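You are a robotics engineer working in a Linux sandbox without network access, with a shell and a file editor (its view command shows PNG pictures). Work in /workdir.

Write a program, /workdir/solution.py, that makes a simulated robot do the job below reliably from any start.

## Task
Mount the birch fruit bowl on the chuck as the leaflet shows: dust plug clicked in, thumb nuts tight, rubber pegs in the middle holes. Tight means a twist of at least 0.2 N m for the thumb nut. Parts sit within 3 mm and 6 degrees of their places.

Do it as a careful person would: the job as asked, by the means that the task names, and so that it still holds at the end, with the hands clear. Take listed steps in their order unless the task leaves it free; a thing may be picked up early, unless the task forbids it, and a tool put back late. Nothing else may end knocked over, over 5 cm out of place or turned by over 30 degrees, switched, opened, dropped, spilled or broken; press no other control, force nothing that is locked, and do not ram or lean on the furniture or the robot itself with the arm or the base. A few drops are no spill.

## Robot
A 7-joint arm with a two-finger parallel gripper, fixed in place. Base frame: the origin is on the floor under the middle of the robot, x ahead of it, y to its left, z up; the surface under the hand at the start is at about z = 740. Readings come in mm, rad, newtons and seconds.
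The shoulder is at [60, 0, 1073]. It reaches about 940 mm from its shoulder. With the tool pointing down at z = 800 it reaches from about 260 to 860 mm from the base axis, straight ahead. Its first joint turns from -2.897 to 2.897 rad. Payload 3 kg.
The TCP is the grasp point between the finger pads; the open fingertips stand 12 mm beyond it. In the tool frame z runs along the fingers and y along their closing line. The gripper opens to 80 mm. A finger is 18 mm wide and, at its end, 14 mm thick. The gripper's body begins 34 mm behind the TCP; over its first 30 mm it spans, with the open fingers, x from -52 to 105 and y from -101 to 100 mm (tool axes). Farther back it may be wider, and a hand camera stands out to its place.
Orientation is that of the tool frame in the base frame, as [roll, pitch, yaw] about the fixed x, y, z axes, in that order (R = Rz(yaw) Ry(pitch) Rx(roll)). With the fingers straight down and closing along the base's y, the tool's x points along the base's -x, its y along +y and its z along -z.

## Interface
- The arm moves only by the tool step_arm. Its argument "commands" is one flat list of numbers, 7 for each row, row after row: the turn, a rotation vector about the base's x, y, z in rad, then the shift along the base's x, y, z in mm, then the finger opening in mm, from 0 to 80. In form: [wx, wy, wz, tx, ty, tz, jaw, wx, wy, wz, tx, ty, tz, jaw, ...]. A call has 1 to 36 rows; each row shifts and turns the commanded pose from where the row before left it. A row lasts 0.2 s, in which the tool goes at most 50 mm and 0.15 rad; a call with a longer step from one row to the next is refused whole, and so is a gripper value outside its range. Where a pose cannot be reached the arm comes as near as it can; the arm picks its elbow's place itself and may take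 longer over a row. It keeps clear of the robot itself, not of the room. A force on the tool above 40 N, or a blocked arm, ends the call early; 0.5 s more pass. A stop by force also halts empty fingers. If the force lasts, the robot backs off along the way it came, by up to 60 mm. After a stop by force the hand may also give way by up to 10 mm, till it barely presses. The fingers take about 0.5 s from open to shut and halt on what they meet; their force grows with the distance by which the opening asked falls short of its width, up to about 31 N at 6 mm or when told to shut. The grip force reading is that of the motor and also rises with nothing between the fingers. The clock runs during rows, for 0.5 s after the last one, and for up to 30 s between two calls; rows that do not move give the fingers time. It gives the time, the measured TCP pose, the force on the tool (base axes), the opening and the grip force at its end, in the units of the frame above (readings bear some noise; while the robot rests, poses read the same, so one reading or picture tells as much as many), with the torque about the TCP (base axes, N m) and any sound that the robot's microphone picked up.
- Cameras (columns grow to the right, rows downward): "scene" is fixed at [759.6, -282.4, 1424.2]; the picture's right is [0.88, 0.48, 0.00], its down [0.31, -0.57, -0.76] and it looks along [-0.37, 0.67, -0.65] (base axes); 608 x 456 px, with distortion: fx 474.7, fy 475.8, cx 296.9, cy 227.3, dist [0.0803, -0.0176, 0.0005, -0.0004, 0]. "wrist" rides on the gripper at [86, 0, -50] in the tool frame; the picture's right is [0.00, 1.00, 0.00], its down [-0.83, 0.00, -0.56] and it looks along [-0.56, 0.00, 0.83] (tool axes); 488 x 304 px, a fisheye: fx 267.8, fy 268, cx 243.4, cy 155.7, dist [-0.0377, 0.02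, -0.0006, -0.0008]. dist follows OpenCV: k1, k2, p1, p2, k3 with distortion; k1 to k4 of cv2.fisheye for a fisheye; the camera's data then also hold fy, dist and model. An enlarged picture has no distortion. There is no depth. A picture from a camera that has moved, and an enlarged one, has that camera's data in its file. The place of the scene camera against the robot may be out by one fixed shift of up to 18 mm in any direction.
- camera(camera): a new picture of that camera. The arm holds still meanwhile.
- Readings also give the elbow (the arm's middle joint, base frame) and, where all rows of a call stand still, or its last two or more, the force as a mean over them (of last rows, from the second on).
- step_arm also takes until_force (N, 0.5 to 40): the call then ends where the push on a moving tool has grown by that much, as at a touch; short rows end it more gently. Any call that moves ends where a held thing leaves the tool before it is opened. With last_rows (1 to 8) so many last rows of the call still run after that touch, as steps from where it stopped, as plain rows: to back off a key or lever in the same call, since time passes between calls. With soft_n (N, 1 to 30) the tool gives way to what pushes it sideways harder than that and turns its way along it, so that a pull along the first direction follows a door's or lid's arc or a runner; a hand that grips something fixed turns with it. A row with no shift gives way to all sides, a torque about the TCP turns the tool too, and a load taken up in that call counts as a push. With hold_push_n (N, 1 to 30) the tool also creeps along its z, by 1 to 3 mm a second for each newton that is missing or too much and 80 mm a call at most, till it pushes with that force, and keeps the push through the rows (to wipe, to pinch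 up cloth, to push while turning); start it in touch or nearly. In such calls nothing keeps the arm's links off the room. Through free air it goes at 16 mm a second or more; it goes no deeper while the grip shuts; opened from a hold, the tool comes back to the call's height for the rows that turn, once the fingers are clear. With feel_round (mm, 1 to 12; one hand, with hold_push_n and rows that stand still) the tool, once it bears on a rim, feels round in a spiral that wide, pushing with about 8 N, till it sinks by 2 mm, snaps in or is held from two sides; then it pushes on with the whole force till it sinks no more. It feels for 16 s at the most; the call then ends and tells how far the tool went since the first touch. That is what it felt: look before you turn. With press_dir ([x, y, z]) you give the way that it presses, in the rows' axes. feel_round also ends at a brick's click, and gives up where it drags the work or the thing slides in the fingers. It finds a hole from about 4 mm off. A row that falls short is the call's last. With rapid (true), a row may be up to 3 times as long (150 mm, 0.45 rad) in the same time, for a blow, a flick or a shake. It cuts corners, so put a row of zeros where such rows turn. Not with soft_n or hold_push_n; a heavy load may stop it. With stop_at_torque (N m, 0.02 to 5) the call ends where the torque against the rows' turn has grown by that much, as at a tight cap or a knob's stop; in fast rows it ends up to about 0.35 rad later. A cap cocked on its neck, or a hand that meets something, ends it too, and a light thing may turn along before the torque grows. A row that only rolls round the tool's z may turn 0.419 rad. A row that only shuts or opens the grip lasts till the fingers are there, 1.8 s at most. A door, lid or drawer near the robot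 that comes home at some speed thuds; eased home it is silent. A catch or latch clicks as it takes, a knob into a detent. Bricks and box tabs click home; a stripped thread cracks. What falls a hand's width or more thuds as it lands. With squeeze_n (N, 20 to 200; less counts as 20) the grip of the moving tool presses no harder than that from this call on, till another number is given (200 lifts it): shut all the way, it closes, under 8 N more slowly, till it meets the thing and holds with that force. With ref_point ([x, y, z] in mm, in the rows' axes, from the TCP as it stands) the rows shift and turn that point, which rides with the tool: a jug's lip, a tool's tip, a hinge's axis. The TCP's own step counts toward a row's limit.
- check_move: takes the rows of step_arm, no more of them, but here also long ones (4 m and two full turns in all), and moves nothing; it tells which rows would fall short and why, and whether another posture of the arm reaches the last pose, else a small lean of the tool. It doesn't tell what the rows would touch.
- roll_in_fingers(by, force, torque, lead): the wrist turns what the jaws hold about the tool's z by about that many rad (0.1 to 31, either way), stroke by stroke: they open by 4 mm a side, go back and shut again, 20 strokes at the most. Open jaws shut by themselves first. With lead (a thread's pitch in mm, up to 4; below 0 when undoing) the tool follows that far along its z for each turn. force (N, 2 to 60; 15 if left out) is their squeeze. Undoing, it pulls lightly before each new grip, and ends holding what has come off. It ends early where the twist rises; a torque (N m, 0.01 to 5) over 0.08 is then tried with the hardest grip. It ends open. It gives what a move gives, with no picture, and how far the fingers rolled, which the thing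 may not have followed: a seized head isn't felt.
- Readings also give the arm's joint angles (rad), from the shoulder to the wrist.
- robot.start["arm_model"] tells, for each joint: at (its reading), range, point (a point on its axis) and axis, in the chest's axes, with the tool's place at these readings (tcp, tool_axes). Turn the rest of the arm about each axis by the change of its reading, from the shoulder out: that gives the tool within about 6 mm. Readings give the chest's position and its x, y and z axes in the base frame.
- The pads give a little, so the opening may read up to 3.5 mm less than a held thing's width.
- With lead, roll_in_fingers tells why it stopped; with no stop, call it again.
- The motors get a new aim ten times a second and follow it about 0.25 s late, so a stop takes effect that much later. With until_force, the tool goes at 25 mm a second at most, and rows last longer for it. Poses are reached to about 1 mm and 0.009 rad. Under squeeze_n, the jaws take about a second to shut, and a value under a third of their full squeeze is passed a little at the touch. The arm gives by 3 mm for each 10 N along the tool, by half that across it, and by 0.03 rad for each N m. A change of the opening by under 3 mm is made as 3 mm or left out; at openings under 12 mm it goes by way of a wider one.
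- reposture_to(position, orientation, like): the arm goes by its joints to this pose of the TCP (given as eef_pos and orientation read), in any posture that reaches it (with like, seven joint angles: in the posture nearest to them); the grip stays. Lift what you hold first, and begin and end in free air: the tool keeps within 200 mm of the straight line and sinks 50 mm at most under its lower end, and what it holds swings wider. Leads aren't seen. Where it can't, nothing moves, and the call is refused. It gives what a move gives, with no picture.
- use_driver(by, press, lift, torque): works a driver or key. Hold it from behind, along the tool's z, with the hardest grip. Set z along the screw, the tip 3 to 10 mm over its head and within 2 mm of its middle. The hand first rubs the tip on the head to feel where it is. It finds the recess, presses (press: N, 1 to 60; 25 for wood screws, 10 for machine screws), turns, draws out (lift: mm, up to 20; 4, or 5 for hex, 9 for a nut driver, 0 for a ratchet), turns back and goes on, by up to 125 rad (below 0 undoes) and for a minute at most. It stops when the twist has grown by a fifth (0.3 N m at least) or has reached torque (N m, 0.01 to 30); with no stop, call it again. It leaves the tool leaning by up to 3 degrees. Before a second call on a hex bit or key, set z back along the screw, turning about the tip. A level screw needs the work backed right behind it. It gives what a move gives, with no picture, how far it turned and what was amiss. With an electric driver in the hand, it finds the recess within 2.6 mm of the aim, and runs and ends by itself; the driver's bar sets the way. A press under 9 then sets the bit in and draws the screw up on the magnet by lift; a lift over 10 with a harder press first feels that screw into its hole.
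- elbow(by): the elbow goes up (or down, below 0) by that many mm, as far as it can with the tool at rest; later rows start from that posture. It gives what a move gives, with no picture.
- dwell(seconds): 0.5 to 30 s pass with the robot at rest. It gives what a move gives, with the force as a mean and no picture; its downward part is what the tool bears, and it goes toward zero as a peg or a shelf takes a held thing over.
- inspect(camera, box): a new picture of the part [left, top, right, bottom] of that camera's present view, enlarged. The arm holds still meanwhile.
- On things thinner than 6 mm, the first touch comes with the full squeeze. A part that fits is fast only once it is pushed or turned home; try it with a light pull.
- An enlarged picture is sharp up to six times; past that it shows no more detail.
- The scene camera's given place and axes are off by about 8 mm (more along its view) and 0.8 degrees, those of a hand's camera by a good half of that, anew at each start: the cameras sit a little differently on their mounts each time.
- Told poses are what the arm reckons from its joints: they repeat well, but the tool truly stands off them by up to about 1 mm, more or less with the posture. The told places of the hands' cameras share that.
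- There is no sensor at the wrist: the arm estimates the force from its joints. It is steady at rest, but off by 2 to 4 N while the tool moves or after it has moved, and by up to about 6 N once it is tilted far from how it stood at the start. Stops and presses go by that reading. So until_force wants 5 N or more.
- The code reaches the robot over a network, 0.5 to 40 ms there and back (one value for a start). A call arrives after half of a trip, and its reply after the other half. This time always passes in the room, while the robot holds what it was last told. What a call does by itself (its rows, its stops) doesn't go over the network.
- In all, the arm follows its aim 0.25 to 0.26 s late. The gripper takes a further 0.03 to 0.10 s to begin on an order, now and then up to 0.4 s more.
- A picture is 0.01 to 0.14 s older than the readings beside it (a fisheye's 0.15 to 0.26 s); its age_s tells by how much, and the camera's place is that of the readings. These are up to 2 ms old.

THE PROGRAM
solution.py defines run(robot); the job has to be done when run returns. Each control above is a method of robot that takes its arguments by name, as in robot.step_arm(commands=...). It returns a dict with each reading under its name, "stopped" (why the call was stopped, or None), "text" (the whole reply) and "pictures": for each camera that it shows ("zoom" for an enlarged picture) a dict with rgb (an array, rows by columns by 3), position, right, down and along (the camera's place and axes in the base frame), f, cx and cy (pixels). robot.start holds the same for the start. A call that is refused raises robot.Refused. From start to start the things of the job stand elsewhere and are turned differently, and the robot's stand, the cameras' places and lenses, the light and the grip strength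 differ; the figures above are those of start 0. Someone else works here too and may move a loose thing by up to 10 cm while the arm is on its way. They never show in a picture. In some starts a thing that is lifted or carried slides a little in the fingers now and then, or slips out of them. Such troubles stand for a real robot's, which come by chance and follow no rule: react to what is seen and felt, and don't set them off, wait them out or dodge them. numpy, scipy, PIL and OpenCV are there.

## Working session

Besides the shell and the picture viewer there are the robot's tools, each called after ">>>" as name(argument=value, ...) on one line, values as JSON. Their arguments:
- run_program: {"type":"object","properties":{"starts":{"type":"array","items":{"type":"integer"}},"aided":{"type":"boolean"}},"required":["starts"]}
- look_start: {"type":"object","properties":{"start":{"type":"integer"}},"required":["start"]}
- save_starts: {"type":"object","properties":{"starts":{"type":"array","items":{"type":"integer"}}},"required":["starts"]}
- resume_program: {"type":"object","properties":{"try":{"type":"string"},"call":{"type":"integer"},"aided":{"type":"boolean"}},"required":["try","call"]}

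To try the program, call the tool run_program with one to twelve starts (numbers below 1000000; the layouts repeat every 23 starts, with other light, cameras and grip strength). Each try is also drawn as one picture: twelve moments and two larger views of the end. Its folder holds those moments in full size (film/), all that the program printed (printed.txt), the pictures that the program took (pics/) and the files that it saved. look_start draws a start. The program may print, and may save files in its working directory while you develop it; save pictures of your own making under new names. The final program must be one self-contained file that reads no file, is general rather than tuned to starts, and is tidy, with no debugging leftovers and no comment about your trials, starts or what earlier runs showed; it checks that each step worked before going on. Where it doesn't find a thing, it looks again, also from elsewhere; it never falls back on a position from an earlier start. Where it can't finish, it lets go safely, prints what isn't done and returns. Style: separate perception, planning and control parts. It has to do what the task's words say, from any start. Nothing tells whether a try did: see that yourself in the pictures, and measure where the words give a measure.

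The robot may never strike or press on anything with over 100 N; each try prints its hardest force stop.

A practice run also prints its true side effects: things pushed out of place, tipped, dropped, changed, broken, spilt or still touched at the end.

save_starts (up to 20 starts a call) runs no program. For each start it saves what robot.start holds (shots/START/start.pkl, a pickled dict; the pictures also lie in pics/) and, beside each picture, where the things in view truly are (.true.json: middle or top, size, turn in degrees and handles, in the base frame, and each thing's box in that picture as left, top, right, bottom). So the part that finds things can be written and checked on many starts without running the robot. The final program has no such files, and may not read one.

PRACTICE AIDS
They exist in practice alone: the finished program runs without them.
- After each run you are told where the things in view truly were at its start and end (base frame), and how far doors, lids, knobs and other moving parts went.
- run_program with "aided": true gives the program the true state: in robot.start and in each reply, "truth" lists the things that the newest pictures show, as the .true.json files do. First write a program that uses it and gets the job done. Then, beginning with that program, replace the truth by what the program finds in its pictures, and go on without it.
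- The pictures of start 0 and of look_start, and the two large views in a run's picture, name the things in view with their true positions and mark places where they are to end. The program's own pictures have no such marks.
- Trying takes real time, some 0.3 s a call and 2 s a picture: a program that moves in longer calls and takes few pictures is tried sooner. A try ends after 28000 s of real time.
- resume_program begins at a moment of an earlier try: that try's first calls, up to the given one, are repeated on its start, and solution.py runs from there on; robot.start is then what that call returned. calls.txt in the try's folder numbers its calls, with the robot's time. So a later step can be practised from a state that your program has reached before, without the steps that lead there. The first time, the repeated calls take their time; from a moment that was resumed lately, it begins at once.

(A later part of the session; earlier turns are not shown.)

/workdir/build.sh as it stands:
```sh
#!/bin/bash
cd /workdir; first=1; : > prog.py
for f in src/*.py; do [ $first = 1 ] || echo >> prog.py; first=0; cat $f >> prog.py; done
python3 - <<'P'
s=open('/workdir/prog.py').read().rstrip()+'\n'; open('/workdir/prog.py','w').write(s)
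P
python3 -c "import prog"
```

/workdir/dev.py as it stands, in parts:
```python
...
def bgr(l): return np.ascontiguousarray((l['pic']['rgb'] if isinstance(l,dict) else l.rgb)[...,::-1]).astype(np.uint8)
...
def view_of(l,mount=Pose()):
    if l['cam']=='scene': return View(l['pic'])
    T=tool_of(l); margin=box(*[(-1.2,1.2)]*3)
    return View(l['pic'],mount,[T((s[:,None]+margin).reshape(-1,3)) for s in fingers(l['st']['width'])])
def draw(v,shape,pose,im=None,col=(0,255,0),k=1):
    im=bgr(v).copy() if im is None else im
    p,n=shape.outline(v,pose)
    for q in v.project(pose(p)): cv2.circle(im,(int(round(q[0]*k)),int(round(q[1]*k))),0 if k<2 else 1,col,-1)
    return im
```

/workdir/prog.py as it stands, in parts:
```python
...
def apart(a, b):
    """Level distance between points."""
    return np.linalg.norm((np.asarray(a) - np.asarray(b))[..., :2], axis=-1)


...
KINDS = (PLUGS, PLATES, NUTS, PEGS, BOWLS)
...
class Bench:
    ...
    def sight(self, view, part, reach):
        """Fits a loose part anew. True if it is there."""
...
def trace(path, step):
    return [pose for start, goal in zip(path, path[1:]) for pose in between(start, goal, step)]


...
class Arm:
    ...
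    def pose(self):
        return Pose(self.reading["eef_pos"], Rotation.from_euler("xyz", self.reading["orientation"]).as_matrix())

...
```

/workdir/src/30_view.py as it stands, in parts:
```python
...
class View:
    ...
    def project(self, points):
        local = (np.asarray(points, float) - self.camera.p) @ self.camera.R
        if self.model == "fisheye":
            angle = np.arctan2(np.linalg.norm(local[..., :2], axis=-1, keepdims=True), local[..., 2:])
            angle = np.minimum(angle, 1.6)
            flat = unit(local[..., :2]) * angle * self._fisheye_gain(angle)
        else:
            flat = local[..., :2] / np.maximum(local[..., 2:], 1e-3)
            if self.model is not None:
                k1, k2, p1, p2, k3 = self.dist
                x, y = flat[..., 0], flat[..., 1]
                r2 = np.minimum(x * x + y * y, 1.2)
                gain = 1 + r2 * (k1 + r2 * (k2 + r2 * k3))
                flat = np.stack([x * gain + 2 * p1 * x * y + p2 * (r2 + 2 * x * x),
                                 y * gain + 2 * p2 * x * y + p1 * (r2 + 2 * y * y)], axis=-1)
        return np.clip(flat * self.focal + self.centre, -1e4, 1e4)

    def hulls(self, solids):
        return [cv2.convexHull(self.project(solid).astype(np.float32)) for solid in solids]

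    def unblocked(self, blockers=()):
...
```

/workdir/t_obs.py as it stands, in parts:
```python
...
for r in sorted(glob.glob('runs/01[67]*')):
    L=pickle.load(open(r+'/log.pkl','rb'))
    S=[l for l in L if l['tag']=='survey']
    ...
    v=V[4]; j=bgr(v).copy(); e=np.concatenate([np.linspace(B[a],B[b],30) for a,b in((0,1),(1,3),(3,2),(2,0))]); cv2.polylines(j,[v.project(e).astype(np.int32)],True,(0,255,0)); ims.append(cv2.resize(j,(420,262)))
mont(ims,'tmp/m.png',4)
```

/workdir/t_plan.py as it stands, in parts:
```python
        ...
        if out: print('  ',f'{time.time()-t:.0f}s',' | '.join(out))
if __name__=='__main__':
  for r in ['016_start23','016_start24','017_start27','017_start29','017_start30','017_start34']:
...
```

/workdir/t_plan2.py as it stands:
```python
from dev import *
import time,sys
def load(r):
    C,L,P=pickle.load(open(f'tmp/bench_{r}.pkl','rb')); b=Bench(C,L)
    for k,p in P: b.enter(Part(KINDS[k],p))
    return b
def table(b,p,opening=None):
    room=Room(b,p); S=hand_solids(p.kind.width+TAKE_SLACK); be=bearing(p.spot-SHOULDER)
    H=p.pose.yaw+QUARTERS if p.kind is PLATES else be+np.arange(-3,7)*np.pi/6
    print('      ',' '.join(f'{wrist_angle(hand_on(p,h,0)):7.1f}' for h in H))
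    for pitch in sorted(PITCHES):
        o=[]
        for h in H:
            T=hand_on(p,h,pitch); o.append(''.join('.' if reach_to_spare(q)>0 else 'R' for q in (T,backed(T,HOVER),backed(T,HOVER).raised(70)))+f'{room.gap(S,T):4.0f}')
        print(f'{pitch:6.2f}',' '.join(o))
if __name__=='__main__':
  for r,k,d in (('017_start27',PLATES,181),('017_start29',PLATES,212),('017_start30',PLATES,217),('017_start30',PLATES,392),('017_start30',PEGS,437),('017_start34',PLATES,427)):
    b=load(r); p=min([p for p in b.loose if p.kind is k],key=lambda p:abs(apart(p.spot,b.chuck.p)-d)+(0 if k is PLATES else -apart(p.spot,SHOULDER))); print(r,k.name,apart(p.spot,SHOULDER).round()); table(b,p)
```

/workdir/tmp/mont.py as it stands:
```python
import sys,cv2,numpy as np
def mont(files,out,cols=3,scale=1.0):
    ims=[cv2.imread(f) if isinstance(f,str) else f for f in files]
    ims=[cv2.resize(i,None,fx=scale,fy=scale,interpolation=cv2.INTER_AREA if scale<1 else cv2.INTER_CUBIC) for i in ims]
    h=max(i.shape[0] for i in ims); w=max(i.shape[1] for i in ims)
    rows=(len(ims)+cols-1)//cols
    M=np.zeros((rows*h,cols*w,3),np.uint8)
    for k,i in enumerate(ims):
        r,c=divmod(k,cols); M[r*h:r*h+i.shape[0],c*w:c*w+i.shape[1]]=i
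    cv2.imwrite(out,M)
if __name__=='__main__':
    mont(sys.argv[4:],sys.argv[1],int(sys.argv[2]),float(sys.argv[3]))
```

```bash
cd /workdir && cat > tr.sh <<'E'
#!/bin/bash
# usage: tr.sh run [from [to]] ; compact trace (N=1: notes only)
R=$(ls -d runs/*$1* | tail -1)
awk -v a=${2:-0} -v b=${3:-99999} '/^[0-9]/{n=$1} n>=a&&n<=b' $R/trace.txt | grep -v ' inspect \| camera ' | { if [ -n "$N" ]; then awk '/^[0-9]/{n=$1} /^#/{print n,$0}'; else cat; fi; } | sed -E -e 's/step_arm //; s/the force on the tool changed by as much as was asked[^"]*/FORCE/; s/, /,/g; s/ q7 [-0-9.]*//; s/ T \[[^]]*\]//; s/\[.mean force: [^]]*\].\]//; s/ +/ /g; s/(\] )\[[-0-9.,]*\] F/\1F/' | cut -c1-${W:-200}
E
./tr.sh 019_start23 38 84; ./tr.sh 019_start24 56 74
```

```text
38 5r d=[-37.6,30.3,-1.0] j=80 -> t 46.7 [401.3,465.9,926.9] F [0.3,-0.3,-0.7] w 80.0 0.1 
40 11r d=[4.3,-30.9,1.3] j=80 -> t 49.4 [405.3,434.5,927.9] F [0.4,2.4,0.5] w 80.0 0.2 
42 6r d=[38.8,37.7,-2.2] j=80 -> t 51.2 [443.8,471.5,926.5] F [0.7,-1.0,-1.5] w 80.0 0.0 
# STOCK fruit bowl [[607.0,318.0]]
# STOCK jaw plate [[373.0,641.0],[220.0,473.0],[78.0,644.0],[246.0,809.0]]
# STOCK dust plug [[307.0,394.0]]
# STOCK thumb nut [[407.0,208.0],[561.0,126.0],[370.0,303.0],[519.0,186.0]]
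# STOCK rubber peg [[643.0,127.0],[679.0,163.0],[746.0,165.0],[715.0,198.0],[712.0,130.0],[749.0,234.0],[781.0,200.0],[676.0,94.0]]
# MAP mount [-0.17 -0.93 4.55] [-9. 2. 4.] chuck [423.57 452.59 821.42] 0.0008 missing [0,0,0,0,0] fixtures 22
# NEXT dust plug [307. 394. 759.] 
44 33r d=[-136.4,-77.4,-106.1] j=43 -> t 88.3 [307.3,393.8,820.0] F [0.2,0.5,1.4] w 43.0 0.0 
# SIGHT dust plug True [306.72 393.94 759.42] [(1.0,1.0)]
# PLAN c14 pitch 0.00 w -0.7 -> -0.2 out 25 goal [424. 453. 813.]
46 3r d=[-0.6,0.1,-54.6] j=43 {'until_force': 8.0} -> t 91.8 [305.9,394.0,765.2] F [0.2,-0.4,0.1] w 43.0 0.0 
47 2r d=[0.0,0.0,0.0] j=0 -> t 92.9 [305.9,393.9,765.3] F [0.3,-0.5,0.2] w 26.7 42.7 
48 5r d=[-24.2,0.0,12.1] j=0 -> t 94.4 [281.9,394.1,777.7] F [0.2,0.1,0.4] w 26.7 42.2 
49 9r d=[141.0,58.0,79.6] j=0 -> t 96.8 [423.6,452.4,857.4] F [0.2,1.0,-0.3] w 26.7 42.8 
# HELD dust plug [(0.94,0.57),(0.96,0.56)] [ 0.59 -1.01 -1.2 ] [ 1. -1. 0.]
# CHUCK [(0.98,0.57)] [-0.48 -0.39 -0.13] -1
51 4r d=[-1.3,0.5,-12.4] j=0 -> t 98.2 [422.2,452.8,844.7] F [0.1,-0.3,1.1] w 26.7 43.5 
52 4r d=[0.1,0.1,-8.4] j=0 {'until_force': 8.0} -> t 99.5 [423.2,453.3,838.5] F [2.0,0.4,4.6] w 26.7 43.3 
# LOWER short 0.7
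53 2r d=[0.0,0.0,0.0] j=36 -> t 101.1 [423.2,453.3,838.5] F [0.3,0.0,0.8] w 36.6 0.1 
54 4r d=[0.2,-0.1,55.0] j=36 -> t 102.4 [422.0,452.4,891.3] F [1.1,-0.2,-1.0] w 36.6 0.1 
# PLACED dust plug [(0.88,1.0),(0.88,1.0),(0.88,1.0)] [ 0.36 -0.06 0.03] 5
56 4r d=[1.6,0.2,-36.5] j=0 -> t 103.8 [424.3,453.1,855.3] F [0.1,0.9,0.2] w 0.0 33.6 
57 15r d=[-0.7,-0.5,-20.9] j=0 {'until_force': 20.0} -> t 107.1 [424.3,453.3,845.5] F [0.5,0.6,1.7] w 0.0 33.6 ['heard: snap',"stopped in row 14: FORCE"]
58 1r d=[-0.7,-0.7,28.9] j=0 -> t 107.8 [422.7,452.3,874.5] F [0.6,0.2,-1.3] w 0.0 33.5 
59 3r d=[0.9,0.3,14.9] j=43 -> t 109.0 [423.8,452.6,889.1] F [1.0,1.1,-1.0] w 43.0 0.1 
# PLACED dust plug [(0.87,1.0),(0.87,1.0),(0.87,1.0)] [ 0.42 0.62 -0.64] 4
# NEXT thumb nut [370. 303. 760.] aside
61 8r d=[-53.8,-149.4,-68.2] j=41 -> t 113.6 [370.0,303.1,821.2] F [0.4,0.2,0.3] w 39.8 0.0 
# SIGHT thumb nut True [368.37 302.32 759.92] [(0.96,1.0)]
# PLAN c0 pitch 0.00 w 0.0 -> 0.4 out 0 goal [479. 238. 739.]
63 3r d=[-1.6,-0.8,-55.3] j=41 {'until_force': 8.0} -> t 116.7 [368.4,302.4,765.5] F [0.3,0.3,1.3] w 39.8 0.0 
64 2r d=[0.0,0.0,0.0] j=0 -> t 117.9 [368.4,302.4,765.3] F [0.2,0.3,1.2] w 24.4 42.6 
65 3r d=[-0.0,-0.1,12.6] j=0 -> t 119.0 [368.4,302.4,778.4] F [-0.3,-0.4,-1.2] w 24.4 42.8 
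66 8r d=[110.2,-64.8,0.9] j=0 -> t 121.1 [478.2,237.0,778.9] F [1.2,0.2,0.0] w 24.4 42.8 
# HELD thumb nut [(0.89,0.6),(0.91,0.6)] [-0.09 -1.05 0.06] [ 0. -0. -0.]
68 4r d=[-0.5,1.2,-10.5] j=0 -> t 122.5 [478.3,238.6,768.6] F [-0.1,0.0,0.1] w 24.4 42.9 
69 3r d=[-0.6,-0.4,-4.7] j=0 {'until_force': 8.0} -> t 123.7 [477.4,238.1,765.3] F [0.2,0.0,0.7] w 24.4 43.2 ["stopped in row 3: FORCE"]
# LOWER short -0.1
70 2r d=[0.0,0.0,0.0] j=34 -> t 124.7 [477.4,238.1,765.3] F [0.5,0.3,0.0] w 34.3 0.0 
71 4r d=[-0.2,0.1,55.0] j=34 -> t 126.0 [477.3,238.2,820.3] F [-1.1,0.3,-0.9] w 34.3 0.1 
# SIGHT thumb nut True [477.98 237.71 759.92] [(0.96,1.0)]
# NEXT jaw plate [373. 641. 755.] 
73 17r d=[-112.4,418.2,-4.2] j=36 -> t 132.0 [364.5,656.8,815.4] F [1.0,0.1,-0.1] w 37.3 0.1 
# SIGHT jaw plate False [373.44 640.54 755.42] [(0.0,0.0)]
# PRINT jaw plate: the jaw plate is no longer where it was seen
75 13r d=[-3.7,-41.3,153.4] j=80 -> t 135.2 [361.0,615.7,969.4] F [0.2,-2.0,-1.0] w 80.0 0.1 
# STOCK jaw plate [[220.0,473.0],[78.0,644.0],[246.0,809.0]]
77 13r d=[33.2,6.0,-0.6] j=80 -> t 139.3 [393.7,621.8,968.5] F [0.7,0.6,-0.7] w 80.0 0.0 
# STOCK jaw plate [[220.0,473.0],[78.0,644.0],[246.0,809.0]]
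79 21r d=[-75.4,7.0,89.8] j=80 -> t 146.0 [318.6,627.7,1058.1] F [0.1,-0.5,-0.3] w 80.0 0.1 
# STOCK jaw plate [[220.0,473.0],[78.0,644.0],[246.0,809.0],[375.0,640.0]]
# NEXT jaw plate [375. 640. 755.] 
81 23r d=[47.4,28.5,-242.0] j=36 -> t 156.1 [366.4,657.4,815.9] F [0.4,0.0,-0.4] w 36.8 0.0 
# SIGHT jaw plate False [374.6 640.37 755.42] [(0.0,0.0)]
# PRINT jaw plate: the jaw plate is no longer where it was seen
83 13r d=[-4.5,-42.0,152.9] j=80 -> t 159.2 [361.8,615.0,969.0] F [0.5,-1.0,-0.8] w 80.0 0.1 
# STOCK jaw plate [[220.0,473.0],[78.0,644.0],[246.0,809.0]]
56 4r d=[0.5,0.5,-38.8] j=0 -> t 101.3 [495.5,382.2,853.4] F [0.5,-0.4,3.2] w 0.0 31.5 
57 15r d=[-0.4,-0.6,-19.9] j=0 {'until_force': 20.0} -> t 104.1 [495.9,382.5,848.9] F [0.7,-0.1,1.4] w 0.0 32.4 ["stopped in row 11: FORCE"]
58 15r d=[-0.8,-0.9,-20.6] j=0 {'until_force': 33.0} -> t 107.5 [495.7,382.6,845.5] F [0.9,0.1,5.3] w 0.0 32.6 ['heard: snap',"stopped in row 15: FORCE"]
59 1r d=[-0.6,-1.0,28.0] j=0 -> t 108.4 [495.3,381.7,872.7] F [-0.3,0.7,1.8] w 0.0 32.1 
60 3r d=[-0.2,-0.1,15.8] j=43 -> t 109.5 [495.2,381.5,888.2] F [1.2,1.4,0.5] w 42.5 0.2 
# PLACED dust plug [(0.83,1.0),(0.83,1.0),(0.83,1.0)] [ 0.31 0.4 -0.62] 4
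# NEXT thumb nut [540. 219. 759.] aside
62 10r d=[44.9,-162.7,-68.2] j=41 -> t 114.6 [540.4,218.1,820.0] F [1.0,-1.2,6.5] w 39.8 0.0 
# SIGHT thumb nut True [542.44 216.27 759. ] [(0.95,1.0)]
# PLAN c1 pitch 0.00 w 0.9 -> 0.1 out 0 goal [550. 122. 738.]
64 3r d=[2.0,-1.8,-55.0] j=41 {'until_force': 8.0} -> t 117.7 [542.2,216.2,765.3] F [-0.3,0.4,4.4] w 39.8 0.0 
65 2r d=[0.0,0.0,0.0] j=0 -> t 118.8 [542.2,216.2,765.4] F [-0.3,0.0,4.5] w 24.2 42.1 
66 2r d=[0.2,0.1,11.6] j=0 -> t 119.8 [541.9,216.6,777.0] F [0.7,0.7,2.1] w 24.2 41.9 
67 10r d=[8.0,-95.0,2.4] j=0 -> t 120.9 [545.6,178.2,799.7] F [-0.2,-0.8,1.4] w 0.0 33.1 ['stopped in row 4: the held thing left the tool; the commanded pose is now the measured one']
# PRINT jaw plate: the thumb nut slipped out of the fingers
68 14r d=[-25.2,-10.0,172.1] j=80 -> t 124.2 [520.2,168.6,971.7] F [2.5,-0.4,1.8] w 80.0 0.1 
# STOCK thumb nut [[560.0,56.0],[593.0,172.0],[506.0,73.0]]
70 13r d=[28.5,-17.4,0.1] j=80 -> t 127.4 [549.1,152.0,971.8] F [-1.8,1.4,2.3] w 80.0 0.0 
# STOCK thumb nut [[560.0,56.0],[593.0,172.0],[506.0,73.0]]
72 21r d=[-51.4,54.6,89.5] j=80 -> t 132.3 [498.0,205.4,1061.4] F [1.6,0.1,0.7] w 80.0 0.1 
# STOCK thumb nut [[560.0,56.0],[593.0,172.0],[506.0,73.0]]
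# NEXT jaw plate [427. 573. 754.] 
74 19r d=[-70.9,367.3,-245.9] j=36 -> t 138.5 [427.0,573.3,815.2] F [-0.8,-0.7,3.6] w 36.7 0.1 
```

```bash
cd /workdir && cat > pics.py <<'E'
"""usage: pics.py run n1 n2 ... ; montage of logged pictures with fits"""
from dev import *
import glob
def logs(r): return pickle.load(open(sorted(glob.glob(f'runs/*{r}*'))[-1]+'/log.pkl','rb'))
def show(l,fits=True):
    im=bgr(l).copy()
    for f in l.get('fits',[]) if fits else []:
        v=view_of(l,f['mount']); sh=KINDS[f['kind']].shape
        draw(v,sh,f['guess'],im,(255,0,0))
        if f['res'] is not None: draw(v,sh,f['res'],im,(0,255,0))
    cv2.putText(im,str(l['n']),(3,15),0,0.55,(0,0,255),2); return im
if __name__=='__main__':
    ims=[]; import os
    for a in sys.argv[1:]:
        if 'start' in a: L={l['n']:l for l in logs(a)}
        else: ims.append(show(L[min(L,key=lambda n:abs(n-int(a)-0.1))]))
    mont(ims,'tmp/m.png',int(os.environ.get('C',3)),float(os.environ.get('S',1)))
E
python3 pics.py 019_start24 69 71 73 019_start23 74 76 50
```

```text
(no output)
```

View /workdir/tmp/m.png

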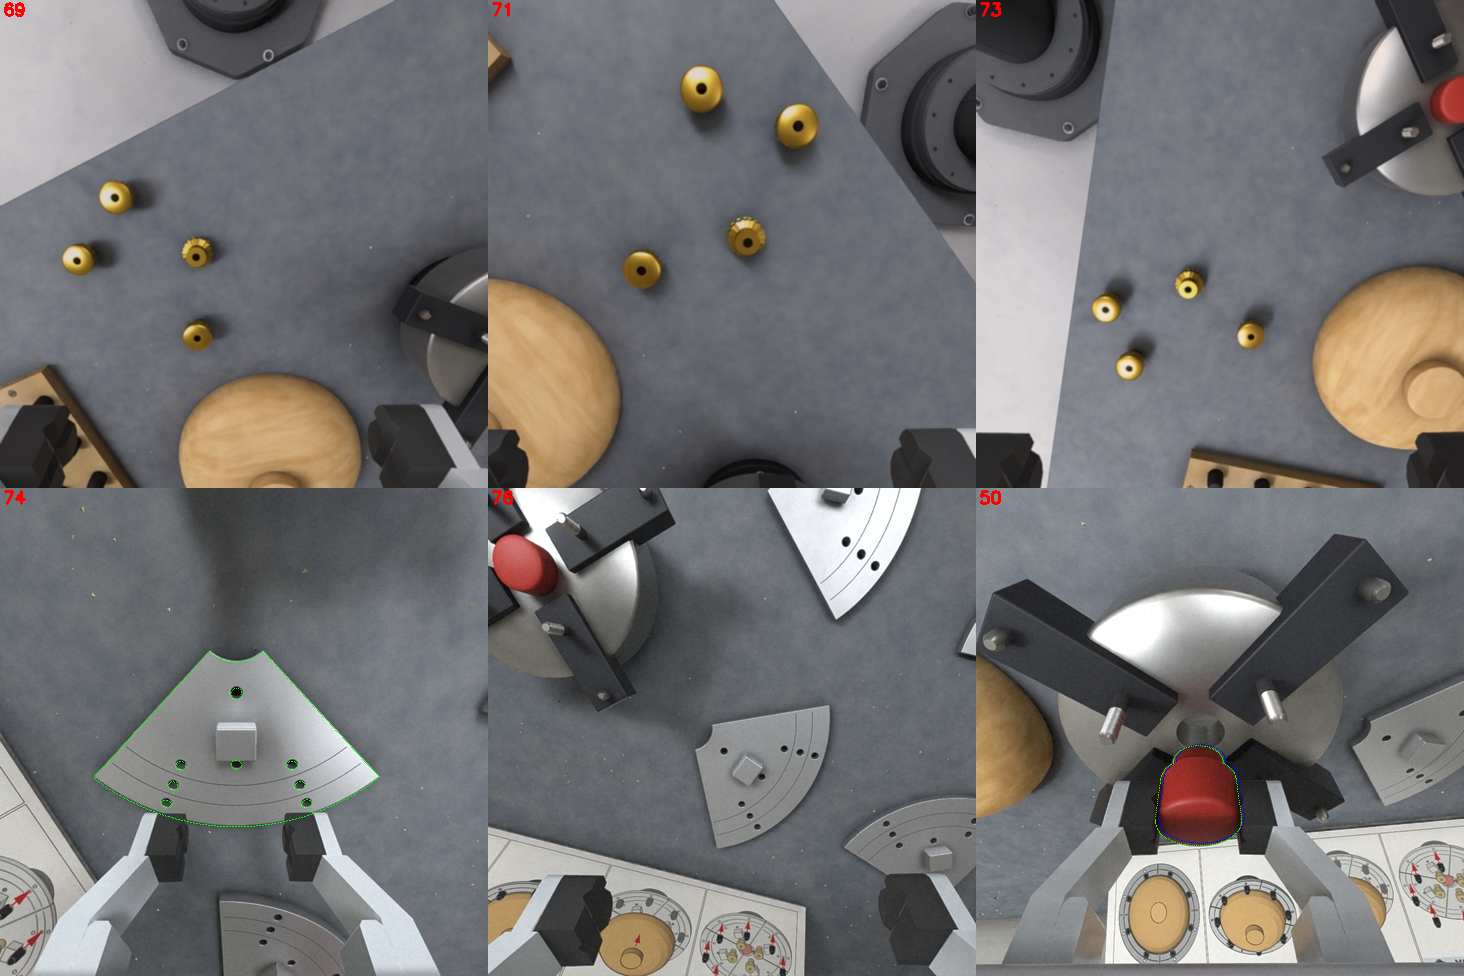

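```bash
cd /workdir
python3 - <<'P'
s=open('src/30_view.py').read()
s=s.replace('''        return [cv2.convexHull(self.project(solid).astype(np.float32)) for solid in solids]
''','''        """The outlines in the picture of convex solids, as far as they lie in front of the camera."""
        outlines = []
        for solid in solids:
            depth = ((solid - self.camera.p) @ self.camera.R[:, 2] - 25.0)[:, None]
            front = depth[:, 0] > 0
            share = (depth[front] / (depth[front] - depth[~front].T))[..., None]
            cuts = solid[front, None] * (1 - share) + solid[~front] * share
            if front.any():
                outlines.append(cv2.convexHull(np.float32(self.project(np.vstack([solid[front], *cuts])))))
        return outlines
''').replace("-1e4, 1e4","-1e5, 1e5")
open('src/30_view.py','w').write(s)
P
./build.sh; cat > /tmp/a.py <<'E'
import sys; sys.path.insert(0,'/workdir')
from pics import *
from t_plan2 import load
b=load('016_start23'); l=[l for l in logs('019_start23') if l['n']==74][0]; f=l['fits'][0]; v=view_of(l,f['mount'])
p=min(b.loose,key=lambda p:apart(p.pose.p,f['guess'].p)); print(b.sight(v,p,9),p.spot)
E
python3 /tmp/a.py
```

```text
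True [373.82 639.86 755.26]
```

>>> run_program(starts=[23,25,27,28])

```text
start 23: the program ran to its end; ended at 890 s after 445 calls; force stops 0; side effects: none; picture: runs/020_start23/film.png
truly, at the start (base frame, mm): jaw plate middle [215.0, 478.0, 750.0], turned 142.0 degrees; jaw plate middle [372.0, 646.0, 750.0], turned 118.0 degrees; jaw plate middle [245.0, 802.0, 750.0], turned -105.0 degrees; jaw plate middle [80.0, 637.0, 750.0], turned -83.0 degrees; rubber peg middle [643.0, 127.0, 761.0], turned -45.0 degrees; rubber peg middle [676.0, 95.0, 761.0], turned -45.0 degrees; rubber peg middle [679.0, 163.0, 761.0], turned -45.0 degrees; rubber peg middle [711.0, 130.0, 761.0], turned -45.0 degrees; rubber peg middle [714.0, 198.0, 761.0], turned -45.0 degrees; rubber peg middle [747.0, 165.0, 761.0], turned -45.0 degrees; rubber peg middle [750.0, 233.0, 761.0], turned -45.0 degrees; rubber peg middle [782.0, 201.0, 761.0], turned -45.0 degrees; birch fruit bowl middle [607.0, 319.0, 772.0], turned -24.0 degrees; dust plug middle [306.0, 394.0, 753.0], turned -93.0 degrees; thumb nut middle [368.0, 302.0, 752.0], turned -28.0 degrees; thumb nut middle [405.0, 209.0, 752.0], turned -158.0 degrees
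truly, at the end (base frame, mm): jaw plate middle [495.0, 452.0, 832.0], turned 0.0 degrees; jaw plate middle [424.0, 523.0, 832.0], turned 90.0 degrees; jaw plate middle [424.0, 382.0, 832.0], turned -90.0 degrees; jaw plate middle [353.0, 453.0, 832.0], turned 180.0 degrees; rubber peg middle [385.0, 356.0, 836.0], turned 0.0 degrees; rubber peg middle [328.0, 413.0, 836.0], turned 33.0 degrees; rubber peg middle [464.0, 357.0, 836.0], turned -96.0 degrees; rubber peg middle [329.0, 492.0, 836.0], turned 45.0 degrees; rubber peg middle [520.0, 412.0, 836.0], turned -94.0 degrees; rubber peg middle [385.0, 548.0, 836.0], turned 45.0 degrees; rubber peg middle [520.0, 492.0, 836.0], turned 2.0 degrees; rubber peg middle [464.0, 548.0, 836.0], turned -69.0 degrees; birch fruit bowl middle [425.0, 451.0, 862.0], turned -64.0 degrees; chuck leaflet middle [609.0, 740.0, 873.0], turned -43.0 degrees
[443] The bowl is mounted.

start 25: the program ran to its end; ended at 952 s after 457 calls; force stops 0; side effects: none; picture: runs/020_start25/film.png
truly, at the start (base frame, mm): jaw plate middle [223.0, 448.0, 750.0], turned -42.0 degrees; jaw plate middle [326.0, 734.0, 750.0], turned -132.0 degrees; jaw plate middle [143.0, 809.0, 750.0], turned -46.0 degrees; jaw plate middle [42.0, 640.0, 750.0], turned -111.0 degrees; rubber peg middle [608.0, 163.0, 761.0], turned -45.0 degrees; rubber peg middle [641.0, 130.0, 761.0], turned -45.0 degrees; rubber peg middle [643.0, 198.0, 761.0], turned -45.0 degrees; rubber peg middle [676.0, 165.0, 761.0], turned -45.0 degrees; rubber peg middle [679.0, 233.0, 761.0], turned -45.0 degrees; rubber peg middle [711.0, 201.0, 761.0], turned -45.0 degrees; rubber peg middle [714.0, 269.0, 761.0], turned -45.0 degrees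; rubber peg middle [747.0, 236.0, 761.0], turned -45.0 degrees; birch fruit bowl middle [555.0, 443.0, 772.0], turned -21.0 degrees; dust plug middle [308.0, 365.0, 753.0], turned -45.0 degrees; thumb nut middle [401.0, 326.0, 752.0], turned -48.0 degrees; thumb nut middle [355.0, 394.0, 752.0], turned 130.0 degrees
truly, at the end (base frame, mm): jaw plate middle [459.0, 488.0, 832.0], turned 0.0 degrees; jaw plate middle [389.0, 559.0, 832.0], turned 89.0 degrees; jaw plate middle [389.0, 417.0, 832.0], turned -90.0 degrees; jaw plate middle [318.0, 488.0, 832.0], turned 180.0 degrees; rubber peg middle [349.0, 392.0, 836.0], turned -22.0 degrees; rubber peg middle [293.0, 448.0, 836.0], turned -45.0 degrees; rubber peg middle [429.0, 392.0, 836.0], turned 1.0 degrees; rubber peg middle [293.0, 527.0, 836.0], turned -45.0 degrees; rubber peg middle [484.0, 448.0, 836.0], turned 0.0 degrees; rubber peg middle [350.0, 584.0, 836.0], turned 45.0 degrees; rubber peg middle [484.0, 527.0, 836.0], turned -45.0 degrees; rubber peg middle [429.0, 583.0, 836.0], turned -68.0 degrees; birch fruit bowl middle [389.0, 488.0, 862.0], turned -88.0 degrees; chuck leaflet middle [704.0, 648.0, 873.0], turned -41.0 degrees
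[455] The bowl is mounted.

start 27: the program ran to its end; ended at 1079 s after 487 calls; force stops 0; side effects: none; picture: runs/020_start27/film.png
truly, at the start (base frame, mm): jaw plate middle [416.0, 62.0, 750.0], turned 61.0 degrees; jaw plate middle [659.0, 161.0, 750.0], turned 77.0 degrees; jaw plate middle [718.0, 334.0, 750.0], turned 111.0 degrees; jaw plate middle [462.0, 295.0, 750.0], turned -5.0 degrees; rubber peg middle [495.0, -415.0, 761.0], turned -90.0 degrees; rubber peg middle [495.0, -461.0, 761.0], turned -90.0 degrees; rubber peg middle [545.0, -415.0, 761.0], turned -90.0 degrees; rubber peg middle [545.0, -461.0, 761.0], turned -90.0 degrees; rubber peg middle [595.0, -415.0, 761.0], turned -90.0 degrees; rubber peg middle [595.0, -461.0, 761.0], turned -90.0 degrees; rubber peg middle [645.0, -415.0, 761.0], turned -90.0 degrees; rubber peg middle [645.0, -461.0, 761.0], turned -90.0 degrees; birch fruit bowl middle [609.0, -194.0, 772.0], turned -87.0 degrees; dust plug middle [404.0, -121.0, 753.0], turned -46.0 degrees; thumb nut middle [382.0, -173.0, 752.0], turned -90.0 degrees; thumb nut middle [474.0, -159.0, 752.0], turned -95.0 degrees
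truly, at the end (base frame, mm): jaw plate middle [620.0, -80.0, 832.0], turned -45.0 degrees; jaw plate middle [620.0, 20.0, 832.0], turned 45.0 degrees; jaw plate middle [520.0, 20.0, 832.0], turned 136.0 degrees; jaw plate middle [520.0, -80.0, 832.0], turned -135.0 degrees; rubber peg middle [474.0, 9.0, 836.0], turned -62.0 degrees; rubber peg middle [474.0, -70.0, 836.0], turned -131.0 degrees; rubber peg middle [530.0, 66.0, 836.0], turned -45.0 degrees; rubber peg middle [530.0, -126.0, 836.0], turned -124.0 degrees; rubber peg middle [610.0, 66.0, 836.0], turned -44.0 degrees; rubber peg middle [610.0, -126.0, 836.0], turned -39.0 degrees; rubber peg middle [666.0, 10.0, 836.0], turned -66.0 degrees; rubber peg middle [666.0, -70.0, 836.0], turned -129.0 degrees; birch fruit bowl middle [571.0, -28.0, 862.0], turned -153.0 degrees; chuck leaflet middle [904.0, -121.0, 873.0], turned -95.0 degrees
[78] jaw plate: the fingers did not shut on the jaw plate
[84] jaw plate: the fingers did not shut on the jaw plate
[90] jaw plate: the fingers did not shut on the jaw plate
[311] thumb nut: the fingers did not shut on the thumb nut
[313] thumb nut: the thumb nut is no longer where it was seen
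[485] fruit bowl: the fruit bowl sits 2 mm too high
[485] fruit bowl: the fruit bowl can't be taken where it is
[485] fruit bowl: the fruit bowl can't be taken where it is
[485] fruit bowl: the fruit bowl can't be taken where it is
[485] fruit bowl: the fruit bowl can't be taken where it is
[485] fruit bowl: the fruit bowl can't be taken where it is
[485] fruit bowl: the fruit bowl can't be taken where it is
[485] fruit bowl: the fruit bowl can't be taken where it is
[485] fruit bowl: the fruit bowl can't be taken where it is
[485] fruit bowl: the fruit bowl can't be taken where it is
[485] Stopped: gave up at the fruit bowl. Not done: fruit bowl

start 28: the program ran to its end; ended at 665 s after 308 calls; force stops 1, the hardest at 40 N; side effects: none; picture: runs/020_start28/film.png
truly, at the start (base frame, mm): jaw plate middle [252.0, 442.0, 750.0], turned 109.0 degrees; jaw plate middle [452.0, 535.0, 750.0], turned 36.0 degrees; jaw plate middle [287.0, 727.0, 750.0], turned 18.0 degrees; jaw plate middle [78.0, 563.0, 750.0], turned -174.0 degrees; rubber peg middle [643.0, 57.0, 761.0], turned -45.0 degrees; rubber peg middle [676.0, 24.0, 761.0], turned -45.0 degrees; rubber peg middle [679.0, 92.0, 761.0], turned -45.0 degrees; rubber peg middle [711.0, 59.0, 761.0], turned -45.0 degrees; rubber peg middle [714.0, 127.0, 761.0], turned -45.0 degrees; rubber peg middle [747.0, 95.0, 761.0], turned -45.0 degrees; rubber peg middle [750.0, 163.0, 761.0], turned -45.0 degrees; rubber peg middle [782.0, 130.0, 761.0], turned -45.0 degrees; birch fruit bowl middle [611.0, 236.0, 772.0], turned -48.0 degrees; dust plug middle [284.0, 295.0, 753.0], turned 92.0 degrees; thumb nut middle [402.0, 279.0, 752.0], turned -34.0 degrees; thumb nut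 middle [362.0, 335.0, 752.0], turned 34.0 degrees
truly, at the end (base frame, mm): jaw plate middle [495.0, 382.0, 832.0], turned 0.0 degrees; jaw plate middle [424.0, 453.0, 832.0], turned 89.0 degrees; jaw plate middle [354.0, 382.0, 832.0], turned 179.0 degrees; jaw plate middle [424.0, 311.0, 832.0], turned -89.0 degrees; rubber peg middle [643.0, 57.0, 761.0], turned -45.0 degrees; rubber peg middle [676.0, 24.0, 761.0], turned -45.0 degrees; rubber peg middle [679.0, 92.0, 761.0], turned -45.0 degrees; rubber peg middle [711.0, 59.0, 761.0], turned -45.0 degrees; rubber peg middle [714.0, 127.0, 761.0], turned -45.0 degrees; rubber peg middle [747.0, 95.0, 761.0], turned -45.0 degrees; rubber peg middle [750.0, 163.0, 761.0], turned -45.0 degrees; rubber peg middle [782.0, 130.0, 761.0], turned -45.0 degrees; birch fruit bowl middle [611.0, 236.0, 772.0], turned -48.0 degrees; dust plug middle [424.0, 382.0, 820.0], turned 70.0 degrees; thumb nut middle [402.0, 279.0, 752.0], turned -34.0 degrees; thumb nut middle [424.0, 420.0, 842.0], turned -176.0 degrees
[79] jaw plate: the fingers did not shut on the jaw plate
[306] thumb nut: the thumb nut can't be taken where it is
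[306] thumb nut: the thumb nut can't be taken where it is
[306] thumb nut: the thumb nut can't be taken where it is
[306] thumb nut: the thumb nut can't be taken where it is
[306] thumb nut: the thumb nut can't be taken where it is
[306] thumb nut: the thumb nut can't be taken where it is
[306] thumb nut: the thumb nut can't be taken where it is
[306] thumb nut: the thumb nut can't be taken where it is
[306] thumb nut: the thumb nut can't be taken where it is
[306] thumb nut: the thumb nut can't be taken where it is
[306] Stopped: gave up at the thumb nut. Not done: thumb nut, rubber peg, fruit bowl
```

```bash
cd /workdir
./tr.sh 020_start27 72 92; echo ...; ./tr.sh 020_start27 305 318; echo ...; ./tr.sh 020_start27 468 490 | head -32
```

```text
# SIGHT thumb nut True [ 491.05 -319.43 760. ] [(0.96,1.0)]
# NEXT jaw plate [414. 57. 756.] 
73 13r d=[-67.8,378.4,-2.0] j=36 -> t 139.9 [412.9,56.0,817.0] F [-0.1,0.4,0.3] w 36.6 0.1 
# SIGHT jaw plate True [414.35 56.54 755.5 ] [(1.0,0.91)]
# PLAN c42 pitch 0.00 w 0.6 -> -0.7 out 0 goal [571. -30. 822.]
75 3r d=[1.4,0.5,-55.5] j=36 {'until_force': 8.0} -> t 143.4 [414.6,56.8,761.2] F [-0.4,-0.3,0.8] w 36.6 0.0 
76 2r d=[0.0,0.0,0.0] j=0 -> t 144.6 [414.8,56.7,761.3] F [0.6,0.2,1.8] w 26.7 25.4 
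77 2r d=[0.0,0.0,0.0] j=36 -> t 145.7 [414.4,56.6,761.0] F [-0.3,-0.1,-0.5] w 36.6 0.1 
78 4r d=[-0.1,-0.0,55.0] j=36 -> t 147.1 [414.5,56.7,815.8] F [0.3,0.5,-1.7] w 36.6 0.1 
# PRINT jaw plate: the fingers did not shut on the jaw plate
# NEXT jaw plate [414. 57. 756.] 
79 5r d=[-0.2,-0.2,0.7] j=36 -> t 155.4 [414.7,56.6,816.5] F [0.1,-0.7,-0.9] w 36.6 0.0 
# SIGHT jaw plate True [414.99 55.96 755.5 ] [(1.0,0.91)]
# PLAN c43 pitch 0.00 w 0.5 -> -0.7 out 0 goal [571. -30. 822.]
81 3r d=[0.3,-0.6,-55.0] j=36 {'until_force': 8.0} -> t 158.9 [414.8,55.8,761.3] F [-1.3,0.0,0.3] w 36.6 0.0 
82 2r d=[0.0,0.0,0.0] j=0 -> t 160.1 [414.7,55.8,761.3] F [-1.6,-0.1,0.5] w 26.7 24.6 
83 2r d=[0.0,0.0,0.0] j=36 -> t 161.2 [414.7,55.8,761.3] F [0.1,-0.5,0.0] w 36.6 0.1 
84 4r d=[-0.1,0.1,55.0] j=36 -> t 162.6 [414.8,55.7,816.3] F [-0.5,-0.2,-2.1] w 36.6 0.1 
# PRINT jaw plate: the fingers did not shut on the jaw plate
# NEXT jaw plate [415. 56. 756.] 
85 5r d=[0.2,0.3,0.2] j=36 -> t 170.6 [414.9,55.8,816.2] F [-0.6,-0.2,-2.1] w 36.6 0.0 
# SIGHT jaw plate True [415.22 55.67 755.5 ] [(1.0,0.91)]
# PLAN c44 pitch 0.00 w 0.5 -> -0.7 out 0 goal [571. -30. 822.]
87 3r d=[0.3,-0.1,-54.7] j=36 {'until_force': 8.0} -> t 174.2 [415.1,55.9,762.0] F [0.1,-0.9,0.1] w 36.6 0.0 
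88 2r d=[0.0,0.0,0.0] j=0 -> t 175.4 [415.1,55.8,762.0] F [0.2,-1.2,0.0] w 26.7 25.7 
89 2r d=[0.0,0.0,0.0] j=36 -> t 176.3 [415.0,55.9,762.0] F [0.2,-0.9,0.0] w 37.0 0.0 
90 4r d=[-0.1,0.1,55.0] j=36 -> t 177.7 [415.2,55.9,816.7] F [-0.9,0.0,0.5] w 37.0 0.0 
# PRINT jaw plate: the fingers did not shut on the jaw plate
# NEXT jaw plate [415. 56. 756.] 
91 5r d=[0.0,-0.2,-0.2] j=36 -> t 185.6 [415.3,55.9,816.6] F [-0.8,-0.1,0.4] w 37.0 0.1 
# SIGHT jaw plate True [415.09 55.56 755.5 ] [(1.0,0.91)]
# PLAN c44 pitch 0.00 w 0.5 -> -0.7 out 0 goal [571. -30. 822.]
...
# PLACED thumb nut [(0.78,1.0),(0.76,1.0),(0.78,1.0)] [ 0.33 0.07 -0.3 ] 4
# NEXT thumb nut [ 379. -274. 760.] 
306 13r d=[-164.2,-216.0,-93.2] j=41 -> t 695.3 [379.9,-274.0,821.2] F [-0.5,-1.3,0.5] w 40.9 0.1 
# SIGHT thumb nut True [ 381.79 -274.83 760. ] [(0.92,1.0)]
# PLAN c0 pitch 0.00 w 0.4 -> 0.1 out 0 goal [544. -3. 836.]
308 3r d=[1.9,-0.8,-55.2] j=41 {'until_force': 8.0} -> t 698.5 [381.8,-274.5,765.5] F [0.1,-0.6,0.3] w 40.9 0.0 
309 2r d=[0.0,0.0,0.0] j=0 -> t 699.6 [381.7,-274.5,765.5] F [0.0,-0.6,0.3] w 0.0 15.2 
310 2r d=[0.0,0.0,0.0] j=41 -> t 700.8 [381.7,-274.5,765.5] F [0.1,-0.6,0.3] w 41.2 0.0 
311 4r d=[0.2,0.1,55.0] j=41 -> t 702.1 [382.3,-274.9,820.6] F [-0.4,-1.3,0.4] w 41.2 0.0 
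# PRINT thumb nut: the fingers did not shut on the thumb nut
# NEXT thumb nut [ 382. -275. 760.] 
312 5r d=[-0.5,0.1,0.4] j=41 -> t 704.0 [381.8,-274.7,820.9] F [-0.8,-1.5,0.6] w 41.2 0.2 
# SIGHT thumb nut False [ 381.79 -274.83 760. ] [(0.0,1.0)]
# PRINT thumb nut: the thumb nut is no longer where it was seen
314 12r d=[-25.9,15.1,143.9] j=80 -> t 707.1 [356.4,-259.6,965.1] F [0.4,-2.5,-0.6] w 79.9 0.1 
# STOCK thumb nut []
316 13r d=[3.8,-36.1,-0.3] j=80 -> t 710.3 [359.4,-295.8,965.3] F [0.4,-1.3,1.2] w 79.9 0.1 
# STOCK thumb nut []
318 21r d=[18.5,79.0,89.0] j=80 -> t 715.3 [379.3,-217.6,1053.6] F [-1.0,-2.0,0.9] w 79.9 0.0 
...
468 4r d=[-0.2,-0.2,-11.0] j=0 -> t 1002.3 [476.2,9.3,854.8] F [-0.7,-2.0,1.1] w 15.8 24.8 
469 5r d=[-0.1,-0.1,-12.6] j=0 {'until_force': 8.0} -> t 1003.9 [476.4,9.6,844.0] F [-0.2,-2.3,-0.2] w 15.8 24.9 ["stopped in row 5: FORCE"]
# LOWER short 0.3
470 2r d=[0.0,0.0,0.0] j=25 -> t 1005.0 [476.5,9.6,844.0] F [-0.4,-2.5,0.1] w 25.1 0.0 
471 4r d=[-0.0,0.1,55.0] j=25 -> t 1006.4 [476.1,9.5,899.0] F [-1.9,0.3,-0.3] w 25.1 0.0 
# PLACED rubber peg [(0.99,1.0),(0.99,1.0),(0.99,1.0)] [ 0.45 -1.15 0.34] 4
# NEXT fruit bowl [ 609. -195. 800.] 
473 14r d=[132.7,-222.1,-38.8] j=66 -> t 1017.6 [609.0,-212.5,860.0] F [-0.2,-1.3,0.1] w 65.7 0.0 
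# SIGHT fruit bowl True [ 609.16 -193.33 799.5 ] [(0.69,0.96)]
# PLAN c12 pitch 0.30 w 1.9 -> 0.4 out 80 goal [571. -30. 830.]
475 3r d=[0.2,17.4,-52.4] j=66 {'until_force': 8.0} -> t 1024.3 [609.7,-194.9,807.6] F [-0.8,-1.2,0.8] w 65.7 0.0 
476 2r d=[0.0,0.0,0.0] j=0 -> t 1025.5 [609.7,-194.9,807.4] F [-1.1,-1.3,1.1] w 49.2 24.9 
477 9r d=[-40.5,-69.5,12.2] j=0 -> t 1027.8 [569.2,-264.0,820.2] F [-0.5,-1.9,-1.6] w 49.2 25.0 
478 16r d=[0.2,233.2,110.4] j=0 -> t 1031.8 [569.3,-31.5,930.1] F [0.4,-1.1,-0.6] w 49.2 24.6 
# HELD fruit bowl [(0.73,0.82),(0.77,0.82)] [-0.94 -0.24 -1.29] [-0. 2. 7.]
# CHUCK [(0.84,0.1)] [ 0.3 0.41 -1.29] 0
480 4r d=[-0.1,1.1,-13.3] j=0 -> t 1033.3 [569.3,-30.2,916.6] F [-1.3,-1.9,-2.3] w 49.2 25.3 
481 7r d=[-0.1,-0.2,-23.5] j=0 {'until_force': 8.0} -> t 1035.4 [570.1,-30.6,897.1] F [-0.6,-0.5,0.0] w 49.2 25.4 ["stopped in row 7: FORCE"]
482 3r d=[0.0,0.0,0.0] j=0 {'hold_push_n': 10,'feel_round': 3,'press_dir': [0,0,-1]} -> t 1044.0 [571.4,-28.6,895.8] F [-2.9,-2.1,1.1] w 48.8 24.6 ['mean force: [-1.2,0.33,5.67]','the tool went since 
# LOWER short 1.2
483 2r d=[0.0,0.0,0.0] j=59 -> t 1045.1 [571.4,-28.7,895.7] F [-1.4,-1.7,0.2] w 59.1 0.1 
484 4r d=[-14.8,-6.8,52.5] j=59 -> t 1046.5 [556.6,-35.1,947.6] F [-0.7,-1.5,0.4] w 59.1 0.1 
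# PLACED fruit bowl [(0.5,0.92),(0.5,0.92),(0.07,0.92)] [0.12 0.57 2.16] 12
# PRINT fruit bowl: the fruit bowl sits 2 mm too high
# NEXT fruit bowl [571. -30. 892.] aside
# PRINT fruit bowl: the fruit bowl can't be taken where it is
# NEXT fruit bowl [571. -30. 892.] aside
# PRINT fruit bowl: the fruit bowl can't be taken where it is
# NEXT fruit bowl [571. -30. 892.] aside
# PRINT fruit bowl: the fruit bowl can't be taken where it is
# NEXT fruit bowl [571. -30. 892.] aside
# PRINT fruit bowl: the fruit bowl can't be taken where it is
```

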